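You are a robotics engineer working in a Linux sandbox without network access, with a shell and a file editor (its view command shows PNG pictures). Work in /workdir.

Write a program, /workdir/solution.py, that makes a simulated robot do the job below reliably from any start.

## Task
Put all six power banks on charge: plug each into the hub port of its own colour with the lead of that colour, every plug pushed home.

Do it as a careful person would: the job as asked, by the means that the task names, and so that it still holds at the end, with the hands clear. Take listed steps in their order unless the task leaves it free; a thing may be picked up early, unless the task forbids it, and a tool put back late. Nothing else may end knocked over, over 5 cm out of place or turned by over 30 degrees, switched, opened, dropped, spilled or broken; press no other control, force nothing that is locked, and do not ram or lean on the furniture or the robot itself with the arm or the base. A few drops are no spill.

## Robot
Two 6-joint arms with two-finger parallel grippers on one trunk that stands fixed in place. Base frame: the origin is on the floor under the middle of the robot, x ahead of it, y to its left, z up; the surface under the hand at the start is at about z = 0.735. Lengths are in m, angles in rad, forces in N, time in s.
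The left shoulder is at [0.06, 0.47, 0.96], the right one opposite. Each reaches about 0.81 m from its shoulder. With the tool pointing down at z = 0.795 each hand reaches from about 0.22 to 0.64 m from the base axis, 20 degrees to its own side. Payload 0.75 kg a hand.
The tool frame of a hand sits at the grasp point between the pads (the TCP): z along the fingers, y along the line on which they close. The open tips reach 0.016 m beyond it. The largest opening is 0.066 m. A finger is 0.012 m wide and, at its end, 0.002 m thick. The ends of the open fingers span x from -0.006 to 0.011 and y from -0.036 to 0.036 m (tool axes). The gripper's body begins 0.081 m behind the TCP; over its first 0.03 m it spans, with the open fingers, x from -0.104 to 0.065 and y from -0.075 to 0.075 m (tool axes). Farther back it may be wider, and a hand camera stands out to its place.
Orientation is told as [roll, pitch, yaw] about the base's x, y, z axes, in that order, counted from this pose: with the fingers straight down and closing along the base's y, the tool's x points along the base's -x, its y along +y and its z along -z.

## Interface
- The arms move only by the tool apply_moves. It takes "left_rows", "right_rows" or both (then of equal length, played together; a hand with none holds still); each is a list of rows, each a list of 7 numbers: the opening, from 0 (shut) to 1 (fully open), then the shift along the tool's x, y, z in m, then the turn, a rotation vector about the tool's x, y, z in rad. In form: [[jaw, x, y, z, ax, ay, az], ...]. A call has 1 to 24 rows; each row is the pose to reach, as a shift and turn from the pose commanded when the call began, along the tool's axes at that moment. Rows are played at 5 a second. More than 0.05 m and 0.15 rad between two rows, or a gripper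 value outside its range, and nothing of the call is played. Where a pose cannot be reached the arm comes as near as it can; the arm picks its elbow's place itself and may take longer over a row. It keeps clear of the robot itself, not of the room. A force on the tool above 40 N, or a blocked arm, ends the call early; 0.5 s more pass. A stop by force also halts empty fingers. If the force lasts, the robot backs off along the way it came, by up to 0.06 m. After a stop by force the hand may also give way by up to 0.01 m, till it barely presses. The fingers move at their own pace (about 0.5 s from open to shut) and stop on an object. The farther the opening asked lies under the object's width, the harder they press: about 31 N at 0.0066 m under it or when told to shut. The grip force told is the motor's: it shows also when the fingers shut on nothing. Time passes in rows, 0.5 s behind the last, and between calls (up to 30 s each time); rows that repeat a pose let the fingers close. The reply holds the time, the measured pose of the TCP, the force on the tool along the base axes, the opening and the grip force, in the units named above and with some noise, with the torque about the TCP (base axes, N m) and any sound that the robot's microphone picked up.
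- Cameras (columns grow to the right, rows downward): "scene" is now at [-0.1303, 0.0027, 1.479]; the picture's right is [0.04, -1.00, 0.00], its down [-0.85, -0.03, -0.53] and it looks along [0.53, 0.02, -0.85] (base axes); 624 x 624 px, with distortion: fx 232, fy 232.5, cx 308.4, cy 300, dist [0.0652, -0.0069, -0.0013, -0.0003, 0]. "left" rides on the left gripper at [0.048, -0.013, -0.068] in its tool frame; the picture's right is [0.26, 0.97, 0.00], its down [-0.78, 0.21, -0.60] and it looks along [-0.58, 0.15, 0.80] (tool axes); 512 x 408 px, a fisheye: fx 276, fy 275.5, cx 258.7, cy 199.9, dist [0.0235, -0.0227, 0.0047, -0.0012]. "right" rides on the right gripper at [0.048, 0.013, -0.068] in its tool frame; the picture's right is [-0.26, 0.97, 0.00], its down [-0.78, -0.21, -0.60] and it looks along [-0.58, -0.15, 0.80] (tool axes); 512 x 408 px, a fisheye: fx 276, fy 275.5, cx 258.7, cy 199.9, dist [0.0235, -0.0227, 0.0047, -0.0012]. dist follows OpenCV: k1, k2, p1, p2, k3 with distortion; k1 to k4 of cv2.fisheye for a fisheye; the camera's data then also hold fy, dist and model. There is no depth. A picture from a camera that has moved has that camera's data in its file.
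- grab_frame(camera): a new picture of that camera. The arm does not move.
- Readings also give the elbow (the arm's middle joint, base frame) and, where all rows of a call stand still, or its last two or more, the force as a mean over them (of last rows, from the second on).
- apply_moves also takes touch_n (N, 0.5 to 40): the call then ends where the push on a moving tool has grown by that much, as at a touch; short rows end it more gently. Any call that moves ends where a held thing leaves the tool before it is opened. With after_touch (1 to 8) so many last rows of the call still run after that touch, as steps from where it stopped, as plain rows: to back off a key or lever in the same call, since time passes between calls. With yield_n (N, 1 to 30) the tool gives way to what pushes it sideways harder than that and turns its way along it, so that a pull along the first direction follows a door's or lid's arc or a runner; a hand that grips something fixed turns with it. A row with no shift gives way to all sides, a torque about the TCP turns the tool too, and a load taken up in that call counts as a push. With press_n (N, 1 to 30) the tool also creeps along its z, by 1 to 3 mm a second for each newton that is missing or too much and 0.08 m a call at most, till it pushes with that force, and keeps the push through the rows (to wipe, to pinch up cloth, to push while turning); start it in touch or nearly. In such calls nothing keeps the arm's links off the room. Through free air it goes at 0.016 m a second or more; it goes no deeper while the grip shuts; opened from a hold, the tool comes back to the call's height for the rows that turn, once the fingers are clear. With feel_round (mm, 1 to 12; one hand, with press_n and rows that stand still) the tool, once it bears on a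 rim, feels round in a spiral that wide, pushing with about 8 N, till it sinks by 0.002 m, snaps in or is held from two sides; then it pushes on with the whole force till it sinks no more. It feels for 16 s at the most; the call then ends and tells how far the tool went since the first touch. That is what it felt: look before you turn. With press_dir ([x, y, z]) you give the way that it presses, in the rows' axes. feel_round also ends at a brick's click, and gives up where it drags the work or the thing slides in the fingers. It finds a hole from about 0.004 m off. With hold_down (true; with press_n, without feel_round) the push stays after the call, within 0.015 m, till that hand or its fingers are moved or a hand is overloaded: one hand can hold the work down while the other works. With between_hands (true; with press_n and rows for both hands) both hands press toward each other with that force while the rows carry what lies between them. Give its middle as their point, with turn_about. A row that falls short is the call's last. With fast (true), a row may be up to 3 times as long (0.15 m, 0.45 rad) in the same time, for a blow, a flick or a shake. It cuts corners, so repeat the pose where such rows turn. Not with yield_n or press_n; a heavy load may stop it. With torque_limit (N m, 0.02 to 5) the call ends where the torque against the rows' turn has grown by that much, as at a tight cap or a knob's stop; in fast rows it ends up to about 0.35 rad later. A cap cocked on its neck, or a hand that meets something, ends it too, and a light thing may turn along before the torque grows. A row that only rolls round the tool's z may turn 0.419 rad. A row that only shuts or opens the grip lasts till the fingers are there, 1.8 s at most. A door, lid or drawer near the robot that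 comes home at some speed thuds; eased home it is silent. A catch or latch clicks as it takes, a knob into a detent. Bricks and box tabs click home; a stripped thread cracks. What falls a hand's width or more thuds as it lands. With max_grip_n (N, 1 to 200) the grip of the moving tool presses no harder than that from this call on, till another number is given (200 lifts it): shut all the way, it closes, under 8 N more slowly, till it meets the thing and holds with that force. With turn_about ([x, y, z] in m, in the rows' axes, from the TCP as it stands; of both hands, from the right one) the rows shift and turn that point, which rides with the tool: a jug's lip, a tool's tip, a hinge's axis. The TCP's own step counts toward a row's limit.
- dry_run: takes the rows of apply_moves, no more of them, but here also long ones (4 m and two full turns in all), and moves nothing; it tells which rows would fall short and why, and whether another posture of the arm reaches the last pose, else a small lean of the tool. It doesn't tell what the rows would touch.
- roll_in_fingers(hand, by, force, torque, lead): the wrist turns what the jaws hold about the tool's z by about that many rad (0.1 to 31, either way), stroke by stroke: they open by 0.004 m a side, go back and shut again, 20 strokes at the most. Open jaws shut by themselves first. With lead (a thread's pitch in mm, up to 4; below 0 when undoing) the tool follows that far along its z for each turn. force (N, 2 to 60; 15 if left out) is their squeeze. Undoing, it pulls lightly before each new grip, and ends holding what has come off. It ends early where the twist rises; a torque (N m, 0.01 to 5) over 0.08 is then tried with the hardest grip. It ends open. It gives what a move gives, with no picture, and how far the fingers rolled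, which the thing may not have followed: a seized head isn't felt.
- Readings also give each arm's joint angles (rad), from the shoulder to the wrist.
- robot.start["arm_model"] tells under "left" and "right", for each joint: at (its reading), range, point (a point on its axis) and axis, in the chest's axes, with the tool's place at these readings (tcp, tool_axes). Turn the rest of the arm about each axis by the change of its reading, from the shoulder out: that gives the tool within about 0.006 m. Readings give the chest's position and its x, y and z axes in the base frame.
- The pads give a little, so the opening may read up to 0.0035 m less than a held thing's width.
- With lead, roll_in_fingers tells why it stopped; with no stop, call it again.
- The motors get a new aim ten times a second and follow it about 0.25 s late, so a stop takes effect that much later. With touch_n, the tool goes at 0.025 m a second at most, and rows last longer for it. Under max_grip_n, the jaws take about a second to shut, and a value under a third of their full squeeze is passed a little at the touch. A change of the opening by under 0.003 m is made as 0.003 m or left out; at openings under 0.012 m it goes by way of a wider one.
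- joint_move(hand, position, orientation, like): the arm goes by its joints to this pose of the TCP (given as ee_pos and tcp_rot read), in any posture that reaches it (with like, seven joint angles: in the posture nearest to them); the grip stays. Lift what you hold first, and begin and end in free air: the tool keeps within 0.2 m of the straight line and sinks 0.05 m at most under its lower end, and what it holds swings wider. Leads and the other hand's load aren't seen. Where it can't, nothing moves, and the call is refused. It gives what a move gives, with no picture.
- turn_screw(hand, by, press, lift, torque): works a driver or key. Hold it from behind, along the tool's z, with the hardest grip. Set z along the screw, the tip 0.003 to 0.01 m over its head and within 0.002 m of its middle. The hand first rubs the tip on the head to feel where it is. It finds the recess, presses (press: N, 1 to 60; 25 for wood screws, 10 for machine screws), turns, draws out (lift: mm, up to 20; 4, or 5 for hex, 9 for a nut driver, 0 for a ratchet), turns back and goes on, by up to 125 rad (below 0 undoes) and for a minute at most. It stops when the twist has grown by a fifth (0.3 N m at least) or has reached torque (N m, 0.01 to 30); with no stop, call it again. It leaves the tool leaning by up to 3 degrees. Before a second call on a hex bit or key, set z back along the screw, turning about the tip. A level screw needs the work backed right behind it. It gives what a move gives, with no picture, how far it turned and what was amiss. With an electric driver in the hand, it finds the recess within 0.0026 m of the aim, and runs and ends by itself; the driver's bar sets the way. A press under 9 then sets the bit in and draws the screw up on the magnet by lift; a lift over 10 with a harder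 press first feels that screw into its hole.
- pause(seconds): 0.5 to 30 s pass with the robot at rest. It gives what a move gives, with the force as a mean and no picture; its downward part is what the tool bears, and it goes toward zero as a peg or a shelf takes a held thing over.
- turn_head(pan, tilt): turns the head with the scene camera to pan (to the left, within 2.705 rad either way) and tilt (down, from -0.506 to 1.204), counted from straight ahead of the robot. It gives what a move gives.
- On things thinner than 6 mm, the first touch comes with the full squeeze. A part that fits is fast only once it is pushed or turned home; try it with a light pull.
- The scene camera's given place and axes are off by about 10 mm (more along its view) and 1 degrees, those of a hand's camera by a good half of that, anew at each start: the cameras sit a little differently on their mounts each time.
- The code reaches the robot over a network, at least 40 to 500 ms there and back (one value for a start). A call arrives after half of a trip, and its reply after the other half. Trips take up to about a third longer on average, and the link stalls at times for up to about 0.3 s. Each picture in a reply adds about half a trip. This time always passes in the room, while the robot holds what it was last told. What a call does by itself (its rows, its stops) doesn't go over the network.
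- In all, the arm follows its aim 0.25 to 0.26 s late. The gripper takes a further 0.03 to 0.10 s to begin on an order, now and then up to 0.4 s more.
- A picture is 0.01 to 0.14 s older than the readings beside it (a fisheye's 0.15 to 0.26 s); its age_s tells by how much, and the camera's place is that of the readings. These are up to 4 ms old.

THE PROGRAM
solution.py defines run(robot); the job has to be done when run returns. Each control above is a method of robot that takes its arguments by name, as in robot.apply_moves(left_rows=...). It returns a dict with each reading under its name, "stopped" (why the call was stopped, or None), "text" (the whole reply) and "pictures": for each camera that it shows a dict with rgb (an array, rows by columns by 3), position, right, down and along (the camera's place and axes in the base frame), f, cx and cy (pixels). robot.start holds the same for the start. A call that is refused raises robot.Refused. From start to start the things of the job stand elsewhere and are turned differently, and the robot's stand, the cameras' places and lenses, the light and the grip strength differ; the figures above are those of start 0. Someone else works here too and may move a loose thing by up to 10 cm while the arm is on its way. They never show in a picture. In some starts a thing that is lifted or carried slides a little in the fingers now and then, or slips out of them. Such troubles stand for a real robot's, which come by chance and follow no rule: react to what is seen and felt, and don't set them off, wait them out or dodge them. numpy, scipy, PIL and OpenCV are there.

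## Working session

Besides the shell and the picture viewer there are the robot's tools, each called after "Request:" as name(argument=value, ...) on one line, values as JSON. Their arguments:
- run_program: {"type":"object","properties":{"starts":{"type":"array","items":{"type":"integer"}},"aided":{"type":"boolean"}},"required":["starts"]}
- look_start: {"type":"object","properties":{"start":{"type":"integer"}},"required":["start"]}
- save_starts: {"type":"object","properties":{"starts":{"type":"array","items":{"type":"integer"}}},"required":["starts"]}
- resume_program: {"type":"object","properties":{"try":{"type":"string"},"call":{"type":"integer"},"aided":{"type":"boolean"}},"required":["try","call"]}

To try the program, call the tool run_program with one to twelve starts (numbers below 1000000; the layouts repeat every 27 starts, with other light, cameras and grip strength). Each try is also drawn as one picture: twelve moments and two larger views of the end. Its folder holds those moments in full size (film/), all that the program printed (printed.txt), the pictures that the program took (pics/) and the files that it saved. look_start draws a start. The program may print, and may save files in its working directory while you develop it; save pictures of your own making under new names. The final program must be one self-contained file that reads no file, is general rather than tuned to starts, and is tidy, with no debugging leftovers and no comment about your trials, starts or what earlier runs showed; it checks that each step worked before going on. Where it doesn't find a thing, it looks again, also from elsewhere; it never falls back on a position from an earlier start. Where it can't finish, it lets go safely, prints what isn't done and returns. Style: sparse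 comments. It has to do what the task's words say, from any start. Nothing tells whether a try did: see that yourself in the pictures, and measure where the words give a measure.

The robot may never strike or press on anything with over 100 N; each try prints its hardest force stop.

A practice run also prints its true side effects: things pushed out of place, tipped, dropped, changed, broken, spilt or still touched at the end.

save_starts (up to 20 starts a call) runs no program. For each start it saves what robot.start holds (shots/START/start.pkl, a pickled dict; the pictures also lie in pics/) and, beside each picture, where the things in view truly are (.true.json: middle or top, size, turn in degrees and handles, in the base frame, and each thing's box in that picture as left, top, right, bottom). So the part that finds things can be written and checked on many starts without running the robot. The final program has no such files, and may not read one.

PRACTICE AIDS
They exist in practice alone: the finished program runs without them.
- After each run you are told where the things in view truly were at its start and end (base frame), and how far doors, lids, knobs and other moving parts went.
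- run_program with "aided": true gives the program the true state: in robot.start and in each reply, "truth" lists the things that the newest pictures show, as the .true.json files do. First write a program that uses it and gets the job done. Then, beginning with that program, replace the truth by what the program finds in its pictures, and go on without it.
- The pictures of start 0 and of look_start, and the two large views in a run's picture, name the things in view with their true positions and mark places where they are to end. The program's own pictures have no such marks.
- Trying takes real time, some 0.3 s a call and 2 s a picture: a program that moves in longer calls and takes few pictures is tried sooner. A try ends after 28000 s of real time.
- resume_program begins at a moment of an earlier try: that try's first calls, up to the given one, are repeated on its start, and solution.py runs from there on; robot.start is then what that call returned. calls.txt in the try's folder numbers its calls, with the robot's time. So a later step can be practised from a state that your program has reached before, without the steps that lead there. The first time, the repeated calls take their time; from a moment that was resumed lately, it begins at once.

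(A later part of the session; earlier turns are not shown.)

Request:
run_program(starts=[0,1,2,3,4,5,6,7])

```text
start 0: the program ran to its end; ended at 1337 s after 917 calls; force stops 1, the hardest at 40 N; side effects: none; picture: runs/024_start0/film.png
truly, at the start (base frame, m): short red lead middle [0.46, 0.337, 0.737]; wide red plug middle [0.535, 0.378, 0.739], turned -75.0 degrees; narrow red plug middle [0.546, 0.34, 0.739], turned -75.0 degrees; short yellow lead middle [0.275, 0.21, 0.737]; wide yellow plug middle [0.348, 0.255, 0.739], turned -71.0 degrees; narrow yellow plug middle [0.361, 0.217, 0.739], turned -71.0 degrees; short green lead middle [0.428, 0.53, 0.737]; wide green plug middle [0.512, 0.513, 0.739], turned -115.0 degrees; narrow green plug middle [0.495, 0.477, 0.739], turned -115.0 degrees; short blue lead middle [0.455, -0.352, 0.738]; wide blue plug middle [0.515, -0.29, 0.74], turned -57.0 degrees; narrow blue plug middle [0.536, -0.324, 0.739], turned -59.0 degrees; short pink lead middle [0.508, -0.287, 0.737]; wide pink plug middle [0.591, -0.269, 0.739], turned -92.0 degrees; narrow pink plug middle [0.591, -0.309, 0.739], turned -91.0 degrees; short white lead middle [0.353, -0.184, 0.737]
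truly, at the end (base frame, m): short red lead middle [0.381, 0.169, 0.781]; wide red plug middle [0.428, 0.211, 0.763], turned -89.0 degrees; narrow red plug middle [0.479, 0.183, 0.808], turned -89.0 degrees; short yellow lead middle [0.407, 0.104, 0.764]; wide yellow plug middle [0.428, 0.154, 0.763], turned -87.0 degrees; narrow yellow plug middle [0.48, 0.128, 0.809], turned -91.0 degrees; short green lead middle [0.383, 0.059, 0.776]; wide green plug middle [0.43, 0.099, 0.763], turned -89.0 degrees; narrow green plug middle [0.481, 0.071, 0.809], turned -88.0 degrees; short blue lead middle [0.383, 0.005, 0.774]; wide blue plug middle [0.431, 0.042, 0.763], turned -89.0 degrees; narrow blue plug middle [0.481, 0.015, 0.808], turned -88.0 degrees; short pink lead middle [0.416, -0.066, 0.774]; wide pink plug middle [0.432, -0.013, 0.763], turned -89.0 degrees; narrow pink plug middle [0.484, -0.04, 0.809], turned -90.0 degrees; short white lead middle [0.404, -0.103, 0.768]
 [-0.   0.3 -0.8]
[911]  seat s 73 0.84 p 56 0.85 [-1.   0.   0.5] [-0.2 -1.5  0.1]
[913]  seat s 47 0.98 p 54 0.96 [-1.8  0.2  0.3] [-0.1 -1.3 -2.4]
CHECKED 12 913
                                                                                                                                                                                                                                                                                                                                                                                                                                                                                                                                                                                                                                                                                                                                                                                                                                                                                                                                                                                                                                                                                                                                                                                                                                                                                     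                                                                                                                                                                                                                                                                                                                                                                                                                                                                                                                                                                                                                                                                                                                                                                                                                                                                                                                                                                                                                                                                                                       
RESULT 12 home; tries 26 missing

start 1: the program ran to its end; ended at 960 s after 677 calls; force stops 0; side effects: none; picture: runs/024_start1/film.png
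truly, at the start (base frame, m): short red lead middle [0.455, 0.231, 0.737]; wide red plug middle [0.541, 0.234, 0.739], turned -102.0 degrees; narrow red plug middle [0.533, 0.194, 0.739], turned -102.0 degrees; short yellow lead middle [0.272, 0.06, 0.737]; wide yellow plug middle [0.341, 0.111, 0.739], turned -67.0 degrees; narrow yellow plug middle [0.357, 0.074, 0.739], turned -67.0 degrees; short green lead middle [0.407, 0.31, 0.737]; wide green plug middle [0.487, 0.343, 0.739], turned -82.0 degrees; narrow green plug middle [0.493, 0.303, 0.739], turned -82.0 degrees; short blue lead middle [0.467, -0.271, 0.737]; wide blue plug middle [0.55, -0.289, 0.739], turned -116.0 degrees; narrow blue plug middle [0.534, -0.325, 0.739], turned -116.0 degrees; short pink lead middle [0.496, -0.521, 0.737]; wide pink plug middle [0.561, -0.465, 0.739], turned -63.0 degrees; narrow pink plug middle [0.58, -0.501, 0.739], turned -63.0 degrees; short white lead middle [0.312, -0.116, 0.737]
truly, at the end (base frame, m): short red lead middle [0.418, 0.059, 0.774]; wide red plug middle [0.46, 0.103, 0.763], turned -85.0 degrees; narrow red plug middle [0.514, 0.08, 0.808], turned -84.0 degrees; short yellow lead middle [0.462, -0.009, 0.785]; wide yellow plug middle [0.465, 0.047, 0.763], turned -84.0 degrees; narrow yellow plug middle [0.519, 0.025, 0.808], turned -85.0 degrees; short green lead middle [0.43, -0.05, 0.769]; wide green plug middle [0.471, -0.009, 0.763], turned -84.0 degrees; narrow green plug middle [0.525, -0.031, 0.809], turned -84.0 degrees; short blue lead middle [0.438, -0.102, 0.762]; wide blue plug middle [0.476, -0.064, 0.763], turned -84.0 degrees; narrow blue plug middle [0.53, -0.087, 0.808], turned -84.0 degrees; short pink lead middle [0.436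, -0.161, 0.779]; wide pink plug middle [0.482, -0.12, 0.763], turned -84.0 degrees; narrow pink plug middle [0.536, -0.144, 0.808], turned -84.0 degrees; short white lead middle [0.466, -0.157, 0.772]
 [-0.4 -1.1 -0.1]
[671]  seat s 85 0.86 p 43 0.78 [-1.5 -0.   0.2] [ 0.  -0.4  1.5]
[673]  seat s 47 0.92 p 53 0.95 [-1.5  0.2  0.6] [-0.1 -1.9 -1. ]
CHECKED 12 673
                                                                                                                                                                                                                                                                                                                                                                                                                                                                                                                                                                                                                                                                                                                                                                                                                                                                                                                                                                                                                                                                                                                                                                                                                                                                                                                                                                                                                                                                                                                                                                                                                                                                                                                                                                                                                                                                                                                                                                                                                                                                                                                 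                                                                                                                                                                                                                                                                           
RESULT 12 home; tries 16 missing

start 2: the program ran to its end; ended at 1292 s after 757 calls; force stops 11, the hardest at 61 N; side effects: none; picture: runs/024_start2/film.png
truly, at the start (base frame, m): short red lead middle [0.353, 0.172, 0.737]; wide red plug middle [0.428, 0.212, 0.739], turned -76.0 degrees; narrow red plug middle [0.439, 0.174, 0.739], turned -76.0 degrees; short yellow lead middle [0.288, 0.146, 0.738]; wide yellow plug middle [0.368, 0.128, 0.74], turned -117.0 degrees; narrow yellow plug middle [0.359, 0.092, 0.739], turned -118.0 degrees; short green lead middle [0.356, 0.264, 0.737]; wide green plug middle [0.413, 0.328, 0.739], turned -55.0 degrees; narrow green plug middle [0.436, 0.295, 0.739], turned -55.0 degrees; short blue lead middle [0.389, -0.501, 0.737]; wide blue plug middle [0.474, -0.495, 0.739], turned -100.0 degrees; narrow blue plug middle [0.468, -0.534, 0.739], turned -100.0 degrees; short pink lead middle [0.272, -0.614, 0.737]; wide pink plug middle [0.349, -0.576, 0.739], turned -78.0 degrees; narrow pink plug middle [0.358, -0.615, 0.739], turned -78.0 degrees; short white lead middle [0.401, -0.407, 0.737]
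truly, at the end (base frame, m): short red lead middle [0.288, -0.032, 0.774]; wide red plug middle [0.334, 0.009, 0.763], turned -89.0 degrees; narrow red plug middle [0.386, -0.019, 0.808], turned -87.0 degrees; short yellow lead middle [0.29, -0.088, 0.774]; wide yellow plug middle [0.335, -0.047, 0.763], turned -89.0 degrees; narrow yellow plug middle [0.387, -0.075, 0.808], turned -88.0 degrees; short green lead middle [0.356, 0.264, 0.737]; wide green plug middle [0.413, 0.328, 0.739], turned -55.0 degrees; narrow green plug middle [0.436, 0.295, 0.739], turned -55.0 degrees; short blue lead middle [0.301, -0.198, 0.759]; wide blue plug middle [0.338, -0.159, 0.763], turned -89.0 degrees; narrow blue plug middle [0.388, -0.186, 0.808], turned -87.0 degrees; short pink lead middle [0.24, -0.266, 0.744]; wide pink plug middle [0.339, -0.215, 0.762], turned -88.0 degrees; narrow pink plug middle [0.263, -0.381, 0.739], turned -157.0 degrees; short white lead middle [0.331, -0.246, 0.77]
e tool passed its limit at 53 N (the readings are from after the stop); the commanded pose is now the measured one']
the right hand was stopped; trying again
                                                                                                                                                                                                                                                                                                                                                                                                                                                                                                                                                                                                                                                                                                                                                                                                                                                                                                                                                                                                                                                                                                                                                                                                                                                                                   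                                                                                                                                                                                                                                                                                                                                                                                                                                                                                                                                                                                                                                                                                                                                                                                                                                                                                                                                                                                                                                                                                                         
RESULT 9 home; tries 24 missing gW gN pN

start 3: the program ran to its end; ended at 935 s after 669 calls; force stops 0; side effects: none; picture: runs/024_start3/film.png
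truly, at the start (base frame, m): short red lead middle [0.284, 0.246, 0.737]; wide red plug middle [0.367, 0.267, 0.739], turned -90.0 degrees; narrow red plug middle [0.368, 0.227, 0.739], turned -90.0 degrees; short yellow lead middle [0.354, 0.155, 0.737]; wide yellow plug middle [0.433, 0.188, 0.739], turned -81.0 degrees; narrow yellow plug middle [0.44, 0.148, 0.739], turned -81.0 degrees; short green lead middle [0.272, 0.315, 0.737]; wide green plug middle [0.341, 0.365, 0.739], turned -68.0 degrees; narrow green plug middle [0.357, 0.328, 0.739], turned -68.0 degrees; short blue lead middle [0.437, -0.429, 0.737]; wide blue plug middle [0.52, -0.413, 0.739], turned -93.0 degrees; narrow blue plug middle [0.519, -0.453, 0.739], turned -93.0 degrees; short pink lead middle [0.288, -0.473, 0.737]; wide pink plug middle [0.373, -0.476, 0.739], turned -106.0 degrees; narrow pink plug middle [0.363, -0.514, 0.739], turned -106.0 degrees; short white lead middle [0.242, -0.24, 0.737]
truly, at the end (base frame, m): short red lead middle [0.375, 0.045, 0.776]; wide red plug middle [0.428, 0.076, 0.763], turned -101.0 degrees; narrow red plug middle [0.473, 0.038, 0.808], turned -100.0 degrees; short yellow lead middle [0.364, -0.008, 0.772]; wide yellow plug middle [0.417, 0.021, 0.763], turned -101.0 degrees; narrow yellow plug middle [0.462, -0.017, 0.808], turned -100.0 degrees; short green lead middle [0.354, -0.064, 0.776]; wide green plug middle [0.407, -0.035, 0.763], turned -101.0 degrees; narrow green plug middle [0.452, -0.071, 0.808], turned -101.0 degrees; short blue lead middle [0.349, -0.121, 0.762]; wide blue plug middle [0.396, -0.09, 0.763], turned -101.0 degrees; narrow blue plug middle [0.442, -0.126, 0.808], turned -102.0 degrees; short pink lead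 middle [0.242, -0.179, 0.738]; wide pink plug middle [0.332, -0.13, 0.74], turned -83.0 degrees; narrow pink plug middle [0.294, -0.275, 0.739], turned -145.0 degrees; short white lead middle [0.35, -0.206, 0.77]
658]  al1   p 55 0.82 s 24 0.96 hold [-19.3  -0.2  12.6] -20.5 tip [-6.2  2.1 -2. ] [-0.   1.2  0.6]
[660]s 10 1.00
could not make out the port; trying again
                                                                                                                                                                                                                                                                                                                                                                                                                                                                                                                                                                                                                                                                                                                                                                                                                                                                                                                                                                                                                                                                                                                                                                                                                                                                                                                                                                                                                                                                                                                                                                                                                                                                                                                                                                                                                                                                                                                                                                                                                                                                                                            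                                                                                                                                                                                                                                                                                
RESULT 9 home; tries 24 missing pW pN wW

start 4: the program ran to its end; ended at 893 s after 639 calls; force stops 0; side effects: none; picture: runs/024_start4/film.png
truly, at the start (base frame, m): short red lead middle [0.382, 0.292, 0.737]; wide red plug middle [0.452, 0.332, 0.739], turned -65.0 degrees; narrow red plug middle [0.47, 0.297, 0.739], turned -65.0 degrees; short yellow lead middle [0.235, 0.227, 0.737]; wide yellow plug middle [0.313, 0.261, 0.739], turned -80.0 degrees; narrow yellow plug middle [0.321, 0.222, 0.739], turned -80.0 degrees; short green lead middle [0.315, 0.46, 0.737]; wide green plug middle [0.398, 0.437, 0.739], turned -120.0 degrees; narrow green plug middle [0.379, 0.401, 0.739], turned -120.0 degrees; short blue lead middle [0.442, -0.258, 0.739]; wide blue plug middle [0.518, -0.249, 0.739], turned -100.0 degrees; narrow blue plug middle [0.511, -0.289, 0.739], turned -100.0 degrees; short pink lead middle [0.446, -0.459, 0.737]; wide pink plug middle [0.504, -0.396, 0.739], turned -56.0 degrees; narrow pink plug middle [0.527, -0.429, 0.739], turned -56.0 degrees; short white lead middle [0.311, -0.273, 0.737]
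truly, at the end (base frame, m): short red lead middle [0.299, 0.129, 0.781]; wide red plug middle [0.351, 0.161, 0.763], turned -93.0 degrees; narrow red plug middle [0.401, 0.129, 0.808], turned -93.0 degrees; short yellow lead middle [0.315, 0.066, 0.759]; wide yellow plug middle [0.348, 0.105, 0.763], turned -93.0 degrees; narrow yellow plug middle [0.398, 0.075, 0.808], turned -94.0 degrees; short green lead middle [0.295, 0.012, 0.778]; wide green plug middle [0.343, 0.048, 0.763], turned -91.0 degrees; narrow green plug middle [0.395, 0.017, 0.808], turned -92.0 degrees; short blue lead middle [0.305, -0.044, 0.763]; wide blue plug middle [0.342, -0.007, 0.763], turned -93.0 degrees; narrow blue plug middle [0.392, -0.039, 0.808], turned -92.0 degrees; short pink lead middle [0.288, -0.095, 0.782]; wide pink plug middle [0.339, -0.063, 0.763], turned -93.0 degrees; narrow pink plug middle [0.389, -0.094, 0.809], turned -93.0 degrees; short white lead middle [0.33, -0.093, 0.771]
 [-0.   0.4 -0.4]
[633]  seat s 90 0.98 p 46 0.81 [-0.5 -0.3  0.3] [ 0.1 -1.   0.8]
[635]  seat s 53 0.98 p 57 1.00 [-0.6  0.1 -0. ] [-0.1  0.  -1.9]
CHECKED 12 635
                                                                                                                                                                                                                                                                                                                                                                                                                                                                                                                                                                                                                                                                                                                                                                                                                                                                                                                                                                                                                                                                                                                                                                                                                                                                                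                                                                                                                                                                                                                                                                                                                                                                                                                                                                                                                                                                                                                                                                                                                                                                                                                                                                                                                                                                                                                                                                                                            
RESULT 12 home; tries 16 missing

start 5: the program ran to its end; ended at 636 s after 451 calls; force stops 0; side effects: none; picture: runs/024_start5/film.png
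truly, at the start (base frame, m): short red lead middle [0.527, 0.306, 0.737]; wide red plug middle [0.596, 0.321, 0.739], turned -67.0 degrees; narrow red plug middle [0.612, 0.284, 0.739], turned -67.0 degrees; short yellow lead middle [0.397, 0.25, 0.737]; wide yellow plug middle [0.472, 0.289, 0.739], turned -76.0 degrees; narrow yellow plug middle [0.483, 0.251, 0.739], turned -76.0 degrees; short green lead middle [0.487, 0.439, 0.737]; wide green plug middle [0.55, 0.497, 0.739], turned -61.0 degrees; narrow green plug middle [0.57, 0.462, 0.739], turned -61.0 degrees; short blue lead middle [0.573, -0.293, 0.738]; wide blue plug middle [0.622, -0.224, 0.739], turned -50.0 degrees; narrow blue plug middle [0.651, -0.254, 0.739], turned -50.0 degrees; short pink lead middle [0.525, -0.31, 0.737]; wide pink plug middle [0.606, -0.338, 0.74], turned -124.0 degrees; narrow pink plug middle [0.583, -0.373, 0.739], turned -124.0 degrees; short white lead middle [0.369, -0.295, 0.737]
truly, at the end (base frame, m): short red lead middle [0.527, 0.306, 0.737]; wide red plug middle [0.596, 0.321, 0.739], turned -67.0 degrees; narrow red plug middle [0.612, 0.284, 0.739], turned -67.0 degrees; short yellow lead middle [0.305, 0.156, 0.737]; wide yellow plug middle [0.397, 0.203, 0.739], turned -73.0 degrees; narrow yellow plug middle [0.364, 0.139, 0.743], turned -42.0 degrees; short green lead middle [0.487, 0.439, 0.737]; wide green plug middle [0.55, 0.497, 0.739], turned -61.0 degrees; narrow green plug middle [0.57, 0.462, 0.739], turned -61.0 degrees; short blue lead middle [0.573, -0.293, 0.738]; wide blue plug middle [0.622, -0.224, 0.739], turned -50.0 degrees; narrow blue plug middle [0.651, -0.254, 0.739], turned -50.0 degrees; short pink lead middle [0.525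, -0.31, 0.737]; wide pink plug middle [0.606, -0.338, 0.74], turned -124.0 degrees; narrow pink plug middle [0.583, -0.373, 0.739], turned -124.0 degrees; short white lead middle [0.458, -0.178, 0.767]
] open 0.87 55 [-18.    0.3  14.2] [ -0.3 179.1  -3.5] width 0.0108 33.2
 carried [-2.2  3.3  1.6] 0.0108
STEP narrow yellow plug 447
                                                                                                                                                                                                                                                                                                                                                                                                                                                                                                                                                                                                                                                                                                                                                                                                                                                                                                                                                                                                                                                                                                                                                                                                                                                                                                                                                                                                                                                                                                                                                                                                                                                                                                                                                                                                                                                                                                                                                                                                                                                                                                                                               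                                                                                                                                                                                                                                             
RESULT 1 home; tries 16 missing rW rN yW yN gW gN bW bN pW pN wN

start 6: the program ran to its end; ended at 1535 s after 906 calls; force stops 0; side effects: none; picture: runs/024_start6/film.png
truly, at the start (base frame, m): short red lead middle [0.55, 0.277, 0.737]; wide red plug middle [0.635, 0.275, 0.739], turned -105.0 degrees; narrow red plug middle [0.626, 0.237, 0.739], turned -105.0 degrees; short yellow lead middle [0.314, 0.142, 0.737]; wide yellow plug middle [0.399, 0.15, 0.739], turned -98.0 degrees; narrow yellow plug middle [0.394, 0.111, 0.739], turned -98.0 degrees; short green lead middle [0.483, 0.412, 0.737]; wide green plug middle [0.563, 0.442, 0.739], turned -83.0 degrees; narrow green plug middle [0.569, 0.402, 0.739], turned -83.0 degrees; short blue lead middle [0.467, -0.339, 0.737]; wide blue plug middle [0.552, -0.351, 0.739], turned -113.0 degrees; narrow blue plug middle [0.537, -0.389, 0.739], turned -113.0 degrees; short pink lead middle [0.549, -0.438, 0.737]; wide pink plug middle [0.634, -0.438, 0.739], turned -104.0 degrees; narrow pink plug middle [0.626, -0.477, 0.739], turned -104.0 degrees; short white lead middle [0.34, -0.266, 0.737]
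truly, at the end (base frame, m): short red lead middle [0.436, 0.085, 0.781]; wide red plug middle [0.486, 0.116, 0.762], turned -99.0 degrees; narrow red plug middle [0.535, 0.081, 0.808], turned -96.0 degrees; short yellow lead middle [0.455, 0.015, 0.765]; wide yellow plug middle [0.481, 0.059, 0.763], turned -97.0 degrees; narrow yellow plug middle [0.529, 0.026, 0.809], turned -98.0 degrees; short green lead middle [0.423, -0.03, 0.776]; wide green plug middle [0.474, 0.004, 0.763], turned -97.0 degrees; narrow green plug middle [0.522, -0.031, 0.808], turned -96.0 degrees; short blue lead middle [0.429, -0.083, 0.77]; wide blue plug middle [0.467, -0.052, 0.763], turned -97.0 degrees; narrow blue plug middle [0.514, -0.085, 0.809], turned -98.0 degrees; short pink lead middle [0.408, -0.14, 0.777]; wide pink plug middle [0.461, -0.108, 0.763], turned -97.0 degrees; narrow pink plug middle [0.508, -0.142, 0.808], turned -96.0 degrees; short white lead middle [0.431, -0.134, 0.771]
arrow white plug 0.46 [ 431.3 -158.7] -70
[894][896][898][900][902][904]  cord from mate 1 [[-0.036, -0.126, 0.028]]
could not follow the white cord; trying again
                                                                                                                                                                                                                                                                                                                                                                                                                                                                                                                                                                                                                                                                                                                                                                                                                                                                                                                                                                                                                                                                                                                                                                                                                                                                                  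                                                                                                                                                                                                                                                                                                                                                                                                                                                                                                                                                                                                                                                                                                                                                                                                                                                                                                                                                                                                                                                                                                          
RESULT 11 home; tries 26 missing wN

start 7: the program ran to its end; ended at 864 s after 583 calls; force stops 0; side effects: bank white tipped; picture: runs/024_start7/film.png
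truly, at the start (base frame, m): short red lead middle [0.412, 0.268, 0.737]; wide red plug middle [0.478, 0.313, 0.739], turned -58.0 degrees; narrow red plug middle [0.5, 0.279, 0.739], turned -58.0 degrees; short yellow lead middle [0.339, 0.163, 0.737]; wide yellow plug middle [0.394, 0.229, 0.739], turned -53.0 degrees; narrow yellow plug middle [0.419, 0.197, 0.739], turned -53.0 degrees; short green lead middle [0.495, 0.264, 0.74]; wide green plug middle [0.567, 0.291, 0.739], turned -71.0 degrees; narrow green plug middle [0.581, 0.253, 0.739], turned -71.0 degrees; short blue lead middle [0.5, -0.295, 0.737]; wide blue plug middle [0.584, -0.279, 0.739], turned -94.0 degrees; narrow blue plug middle [0.582, -0.319, 0.739], turned -94.0 degrees; short pink lead middle [0.47, -0.451, 0.737]; wide pink plug middle [0.553, -0.429, 0.739], turned -89.0 degrees; narrow pink plug middle [0.554, -0.469, 0.739], turned -89.0 degrees; short white lead middle [0.301, -0.346, 0.737]
truly, at the end (base frame, m): short red lead middle [0.412, 0.268, 0.737]; wide red plug middle [0.478, 0.313, 0.739], turned -58.0 degrees; narrow red plug middle [0.5, 0.279, 0.739], turned -58.0 degrees; short yellow lead middle [0.351, -0.01, 0.773]; wide yellow plug middle [0.388, 0.039, 0.763], turned -83.0 degrees; narrow yellow plug middle [0.442, 0.017, 0.809], turned -83.0 degrees; short green lead middle [0.495, 0.264, 0.74]; wide green plug middle [0.567, 0.291, 0.739], turned -71.0 degrees; narrow green plug middle [0.581, 0.253, 0.739], turned -71.0 degrees; short blue lead middle [0.5, -0.295, 0.737]; wide blue plug middle [0.584, -0.279, 0.739], turned -94.0 degrees; narrow blue plug middle [0.582, -0.319, 0.739], turned -94.0 degrees; short pink lead middle [0.47, -0.451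, 0.737]; wide pink plug middle [0.553, -0.429, 0.739], turned -89.0 degrees; narrow pink plug middle [0.554, -0.469, 0.739], turned -89.0 degrees; short white lead middle [0.325, -0.199, 0.744]
 as the arm can: row 2 (row 2: the arm would meet the robot's body; short by 0.02 m and 0.0 rad)"]
the right hand was stopped; trying again
                                                                                                                                                                                                                                                                                                                                                                                                                                                                                                                                                                                                                                                                                                                                                                                                                                                                                                                                                                                                                                                                                                                                                                                                                                                                                                                                                                                                                                                                                                                                                                                                                                                                                                                                                                                                                                                                                                                                                                                                                                                                                                                                                 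                                                                                                                                                                                                                                           
RESULT 3 home; tries 18 missing rW rN gW gN bW bN pW pN wN
```

```bash
cd /workdir; ls runs | tail -9; python3 summ.py 024_start0 024_start1 024_start4 024_start2 -q | cut -c1-260
```

```text
023_start3
024_start0
024_start1
024_start2
024_start3
024_start4
024_start5
024_start6
024_start7
== 024_start0
[110] wW c0.00 r 0.45: m.85 n.83 o.76 al2 push<18.0,6.5> SHORT ['stops so far: 1', 'stopped in row 4 (right hand): the arm was  !! [128] the right hand was stopped
[147] wW c0.00 r 0.45: m.89 n.72 o.74 al2 push<18.0,6.4> SHORT ['stops so far: 2', 'stopped in row 4 (right hand): the arm was  !! [164] the right hand was stopped
[185] wW c0.00 r 0.45: m.88 n.81 o.71 al2 push<9.5,3.4> al5 push<16.0,7.3> SHORT ['stops so far: 3', 'stopped in row 4 (right hand): the arm was  !! [219] the right hand was stopped
[240] wW c0.00 r 0.45: m.90 n.76 o.75 SLID SLID SLID al7 push<16.0,15.3> !! [307] could not make out the port
[316] wW c0.12 r 0.25: m.46 !! [318] the wide white plug is not where it was
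[322] wW c0.12 r 0.25: m.41 !! [324] the wide white plug is not where it was
 seat(42,0.72,1.9)[381] TUG wW right 9 !! [383] the white cord is not where it was
 seat(37,0.70,1.7) !! [399] could not follow the white cord
 seat(43,0.75,1.6)[411] TUG wW right 9 !! [413] the white cord is not where it was
 seat(39,0.74,1.7)[427] TUG wW left 3 SHORT ['stops so far: 4, the hardest at 40 N', 'stopped in row 1 (left !! [430] the left hand was stopped
 seat(39,0.74,1.6)[451] TUG wW right 3 !! [454] the white cord is not where it was
 seat(39,0.74,1.8)[469] TUG wW right 10 !! [471] the white cord is not where it was
 seat(39,0.74,1.4)[485] TUG wW right 3 !! [487] the white cord is not where it was
 seat(38,0.72,2.)[501] TUG wW right 8 shift 1 width 1.4 STEP wW
[557] rW c0.13 l 0.25: m.98 n.96 o.88 SLID al3 push<16.0,8.6>* seat(63,1.00,0.) HOME rW
[847] wW c0.46 r 0.25: m.80 n.74 o.73 SLID al3 push<20.0,20.8>* seat(48,0.74,-0.6) HOME wW
 seat(65,1.00,-0.7) seat(51,1.00,-0.7) seat(46,0.98,-0.8) seat(51,1.00,0.2) seat(46,1.00,0.5) seat(50,0.98,-0.6) seat(48,1.00,-0.1) seat(50,1.00,-1.2) seat(46,0.98,0.1) seat(48,0.92,-0.6) seat(56,0.85,-1.) seat(54,0.96,-1.8) CHECKED 12 913
RESULT 12 home; tries 26 missing
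== 024_start1
[89] TUG wN right 3 shift -3 width 2.3 STEP wN
[101] wN c0.07 r 0.35: m.91 n.90 o.77 SLID al2 push<22.0,3.6> al5 push<9.5,1.7> al3 push<14.0,7.7>* seat(46,0.87,1.) HOME wN
[263] bW c0.87 r 0.0 RELAY: m1 n.95 o1 STEP bW
[428] gN c1.32 l 0.25 RELAY: m1 n.90 o.95 STEP gN
[445] gN c0.50 r 0.65: m.83 n.72 o.56 SLID al9 !! [479] could not line up the narrow green plug
[494] gN c0.13 r 0.65: m.98 n.98 o.93 SLID SLID al3 push<14.0,9.4>* seat(42,0.98,1.3) HOME gN
 seat(64,1.00,-0.3) seat(50,1.00,0.2) seat(52,1.00,-0.1) seat(45,0.94,0.3) seat(62,1.00,0.2) seat(50,0.98,0.3) seat(51,1.00,0.1) seat(51,1.00,-0.4) seat(65,1.00,-0.3) seat(50,0.98,-0.3) seat(43,0.78,-1.5) seat(53,0.95,-1.5) CHECKED 12 673
RESULT 12 home; tries 16 missing
== 024_start4
[112] wW c1.43 r 0.55 RELAY: m.87 n.78 o.76 STEP wW
[130] wW c0.03 r 0.45: m.63 n.59 o.58 SHORT ['stopped in row 17 (right hand): the held thing left the tool;  !! [139] the right hand was stopped
[147] wW c0.06 r 0.45: m.58 n.59 o.64 SLID SLID SLID SLID SLID SLID al9 SHORT ["right hand out of reach, approached as far as the arm can: row !! [177] the right hand was stopped
 seat(11,0.16,-5.2) seat(8,0.11,-6.5) seat(12,0.17,-6.9) seat(9,0.13,-7.9)[194] wW c0.24 r 0.25: m.62 n.48 !! [198] lost sight of the wide white plug
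[202] wW c0.24 r 0.25: m.80 n.73 o.75 al2 push<9.5,2.8> al2 push<9.5,3.> SLID al7 push<16.0,10.1>* seat(64,0.90,-0.) HOME wW
 seat(65,1.00,-0.2) seat(51,1.00,-0.5) seat(62,0.97,0.1) seat(51,1.00,0.1) seat(49,0.91,-1.2) seat(49,0.96,-0.1) seat(50,1.00,0.) seat(49,0.98,-0.5) seat(64,1.00,0.) seat(50,0.98,0.2) seat(46,0.81,-0.5) seat(57,1.00,-0.6) CHECKED 12 635
RESULT 12 home; tries 16 missing
== 024_start2
[43] yN c0.48 l 0.35 RELAY: m.98 n.88 o.82 STEP yN
[148] wW c1.04 r 0.0: m.85 n.84 o.84 SLID SLID al5 push<14.0,8.4>* seat(62,0.93,-0.3) HOME wW
[194] wN c0.57 r 0.12: m.82 n.81 o.87 al3 push<9.5,2.1> al3 push<14.0,7.8>* seat(37,0.64,0.3) HOME wN
[383] bN c0.51 r 0.12: m.87 n.90 SHORT ['stops so far: 1, the hardest at 40 N', 'stopped in row 1 (righ !! [392] the right hand was stopped
 seat(63,1.00,0.4)[403] bN c0.60 r 0.12: m.86 n.86 o.84 al3 push<20.0,7.2>* seat(53,1.00,-1.5) HOME bN
[439] pW c0.40 r 0.45: m.97 n.84 o.74 SLID al3 push<14.0,8.9>* seat(59,1.00,-0.5) HOME pW
[481] pN c1.37 r 0.35 T RELAY: m.87 n.86 SHORT ['stops so far: 2, the hardest at 53 N', 'stopped in row 1 (righ !! [489] the right hand was stopped
 seat(62,1.00,-0.6)[499] pN c1.37 r 0.35 T RELAY: m.90 n.86 SHORT ['stops so far: 3, the hardest at 56 N', 'stopped in row 1 (righ !! [508] the right hand was stopped
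 seat(63,1.00,-0.6) !! [526] found no grip on the pink cord
 seat(64,1.00,-0.6)[538] TUG pN right 3 SHORT ['stops so far: 4, the hardest at 56 N', 'stopped in row 1 (righ !! [540] the right hand was stopped
 seat(63,1.00,-0.6)[561] TUG pN right 29 shift -3 width 1.7 SHORT ['stops so far: 4, the hardest at 56 N', "stopped in row 6 (righ !! [564] the right hand was stopped
 seat(64,1.00,-0.5)[584] TUG pN right 3 SHORT ['stops so far: 5, the hardest at 56 N', 'stopped in row 1 (righ !! [586] the right hand was stopped
 seat(63,1.00,-0.6)[607] TUG pN right 29 shift -3 width 1.7 SHORT ['stops so far: 5, the hardest at 56 N', "stopped in row 6 (righ !! [610] the right hand was stopped
 seat(64,1.00,-0.5)[631] TUG pN right 3 SHORT ['stops so far: 6, the hardest at 58 N', 'stopped in row 1 (righ !! [633] the right hand was stopped
 seat(62,0.97,-0.6)[654] TUG pN right 6 SHORT ['stops so far: 7, the hardest at 58 N', 'stopped in row 1 (righ !! [656] the right hand was stopped
 seat(64,1.00,-0.5)[677] TUG pN right 5 SHORT ['stops so far: 8, the hardest at 61 N', 'stopped in row 1 (righ !! [679] the right hand was stopped
 seat(63,1.00,-0.5)[701] TUG pN right 11 SHORT ['stops so far: 9, the hardest at 61 N', 'stopped in row 1 (righ !! [703] the right hand was stopped
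 seat(64,1.00,-0.6)[723] TUG pN right 3 SHORT ['stops so far: 10, the hardest at 61 N', 'stopped in row 1 (rig !! [725] the right hand was stopped
 seat(63,1.00,-0.5)[745] TUG pN right 3 SHORT ['stops so far: 11, the hardest at 61 N', 'stopped in row 1 (rig !! [747] the right hand was stopped
RESULT 9 home; tries 24 missing gW gN pN
```

```bash
cd /workdir; python3 summ.py 024_start3 024_start5 024_start6 024_start7 -q | cut -c1-260
```

```text
== 024_start3
[40] wW c0.00 r 0.45: m.50 !! [42] the wide white plug is not where it was
[46] wW c0.00 r 0.45: m.55 !! [48] the wide white plug is not where it was
 seat(33,0.62,-0.3)[98] TUG wW right 3 !! [100] the white cord is not where it was
 seat(40,0.74,-0.6) !! [114] found no grip on the white cord
 seat(37,0.69,-0.6)[126] TUG wW right 3 !! [128] the white cord is not where it was
 seat(37,0.70,-0.3) !! [142] found no grip on the white cord
 seat(40,0.74,-0.6)[154] TUG wW right 12 !! [156] the white cord is not where it was
 seat(46,0.87,-0.6) !! [170] found no grip on the white cord
 seat(42,0.78,-0.5)[182] TUG wW right 3 !! [184] the white cord is not where it was
 seat(38,0.72,-0.1) !! [281] found no grip on the white cord
 seat(37,0.70,-0.3)[293] TUG wW right 11 !! [295] the white cord is not where it was
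 seat(40,0.75,-0.3) !! [309] found no grip on the white cord
 seat(43,0.81,-0.3)[321] TUG wW right 14 !! [323] the white cord is not where it was
 seat(36,0.68,-0.2) !! [337] found no grip on the white cord
[412] bW c0.20 r 0.25: m1 n.95 o.87 al7 push<9.5,1.3> al7 push<18.0,9.1>* seat(61,0.94,0.6) HOME bW
[563] gW c0.03 r 0.55: m.95 n.86 o.74 al3 push<9.5,0.5> al3 push<9.5,1.2> al2 push<9.5,1.7> al2 push<16.0,9.2>* seat(51,0.86,0.5) HOME gW
[638] pW c0.64 r 0.0: m.99 n.89 o.97 SLID al2 !! [660] could not make out the port
RESULT 9 home; tries 24 missing pW pN wW
== 024_start5
[52] wW c0.22 r 0.25: m.91 n.85 o.76 SLID al3 push<14.0,8.1>* seat(52,0.74,-0.6) HOME wW
[92] wN c0.00 r 0.45: m.92 n.85 o.79 SLID al4 push<18.0,12.6> !! [161] could not make out the port
 seat(16,0.29,-3.4) seat(12,0.21,-2.6) seat(17,0.32,-1.2) seat(11,0.20,-3.3) !! [190] could not follow the white cord
 seat(57,0.81,-0.5) !! [210] could not follow the white cord
 seat(51,0.73,-0.5) !! [230] could not follow the white cord
 seat(49,0.70,-0.5) !! [250] could not follow the white cord
 seat(54,0.77,-0.5) !! [270] could not follow the white cord
 seat(53,0.76,-0.5) !! [290] could not follow the white cord
 seat(57,0.81,-0.5) !! [310] could not follow the white cord
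 seat(56,0.80,-0.5) !! [330] could not follow the white cord
 seat(55,0.79,-0.5) !! [350] could not follow the white cord
 seat(53,0.76,-0.5) !! [370] could not follow the white cord
 seat(51,0.73,-0.5) !! [390] could not follow the white cord
 seat(54,0.77,-0.5) !! [410] could not follow the white cord
 seat(56,0.80,-0.6) !! [430] could not follow the white cord
[433] yN c1.14 l 0.0 RELAY: m.95 n.94 o.87 STEP yN
RESULT 1 home; tries 16 missing rW rN yW yN gW gN bW bN pW pN wN
== 024_start6
[47] yN c0.21 l 0.65: m1 n.98 o.91 SLID al3 push<18.0,8.1>* seat(34,0.76,0.4) HOME yN
[122] wW c0.30 r 0.25: m.52 !! [124] the wide white plug is not where it was
[128] wW c0.30 r 0.25: m.93 n.79 o.77 SLID al8 push<9.5,0.2> al3 push<9.5,0.> SLID SLID al7 push<14.0,8.1>* seat(62,0.89,-0.3) HOME wW
[207] wN c0.00 r 0.45: m.89 n.86 o.69 al4 push<9.5,2.7> SLID al2 push<9.5,2.5> SLID al2 push<22.0,0.9>* seat(45,0.87,-2.) seat(45,0.87,-1.3) HOME wN
[411] bN c0.03 r 0.55: m.91 n.70 o.78 SLID al4 push<16.0,8.3>* seat(47,1.00,0.8) HOME bN
[490] gW c0.65 l 0.45: m.42 !! [492] the wide green plug is not where it was
 seat(48,0.98,0.6)[500] gW c0.58 l 0.45: m.80 n.68 o.23 al4 push<16.0,9.5>* seat(42,0.88,1.1) HOME gW
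[540] pW c0.03 r 0.35: m1 n.95 o.82 al2 push<20.0,5.9> SHORT ['heard: snap', 'stops so far: 1', 'stopped in row 4 (right hand !! [560] the right hand was stopped
 seat(64,1.00,-1.6) seat(50,1.00,0.2) seat(56,1.00,-0.) seat(46,0.94,0.7) seat(46,1.00,0.2) seat(47,0.96,-0.3) seat(45,1.00,0.1) seat(51,1.00,-1.3) seat(40,0.98,-0.5) seat(49,0.96,-0.5) seat(41,0.87,-0.7) seat(7,0.12,-3.3) seat(7,0.12,-2.7) seat(6,0.11,-2.1) s
 !! [704] could not follow the white cord
 seat(43,0.88,-0.5) !! [724] could not follow the white cord
 seat(45,0.90,-0.5) !! [744] could not follow the white cord
 seat(42,0.86,-0.6) !! [764] could not follow the white cord
 seat(45,0.88,-0.4) !! [784] could not follow the white cord
 seat(44,0.90,-0.5) !! [804] could not follow the white cord
 seat(45,0.92,-0.6) !! [824] could not follow the white cord
 seat(45,0.88,-0.5) !! [844] could not follow the white cord
 seat(43,0.84,-0.5) !! [864] could not follow the white cord
 seat(44,0.86,-0.5) !! [884] could not follow the white cord
 seat(43,0.90,-0.8) !! [904] could not follow the white cord
RESULT 11 home; tries 26 missing wN
== 024_start7
[44] wW c0.35 r 0.12: m.86 n.82 o.80 SLID al5 push<9.5,2.7> !! [75] could not make out the port
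[120] wN c0.00 r 0.45: m.97 n.89 o.84 al4 push<20.0,19.3> !! [156] could not make out the port
[165] wN c0.00 r 0.45: m.90 n.91 o.84 al4 push<18.0,17.5> !! [201] could not make out the port
[225] TUG wN right 26 !! [227] the white cord is not where it was
 seat(57,0.83,-0.5)[241] TUG wN right 8 shift -1 width 0.0 !! [243] missed the white cord
 seat(62,0.94,-0.5)[270] TUG wN right 7 shift -4 width 0.0 !! [272] missed the white cord
 seat(67,0.96,-0.5)[299] TUG wN right 7 shift -4 width 0.0 !! [301] missed the white cord
 seat(63,0.95,-0.5)[327] TUG wN right 7 shift -4 width 0.0 !! [329] missed the white cord
 seat(63,0.95,-0.5)[356] TUG wN right 7 !! [359] the white cord is not where it was
[365] yN c0.86 l 0.0 RELAY: m1 n1 o1 STEP yN
 seat(63,0.95,-0.5)[473] TUG wN right 6 SHORT ["right hand out of reach, approached as far as the arm can: row !! [473] the right hand was stopped
 seat(67,0.96,-0.5)[498] TUG wN right 7 SHORT ["right hand out of reach, approached as far as the arm can: row !! [498] the right hand was stopped
 seat(67,0.96,-0.5)[522] TUG wN right 6 !! [525] the white cord is not where it was
 seat(67,0.96,-0.5)[547] TUG wN right 11 shift -5 width 0.0 !! [549] missed the white cord
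 seat(66,0.94,-0.5)[576] TUG wN right 6 SHORT ["right hand out of reach, approached as far as the arm can: row !! [576] the right hand was stopped
RESULT 3 home; tries 18 missing rW rN gW gN bW bN pW pN wN
```

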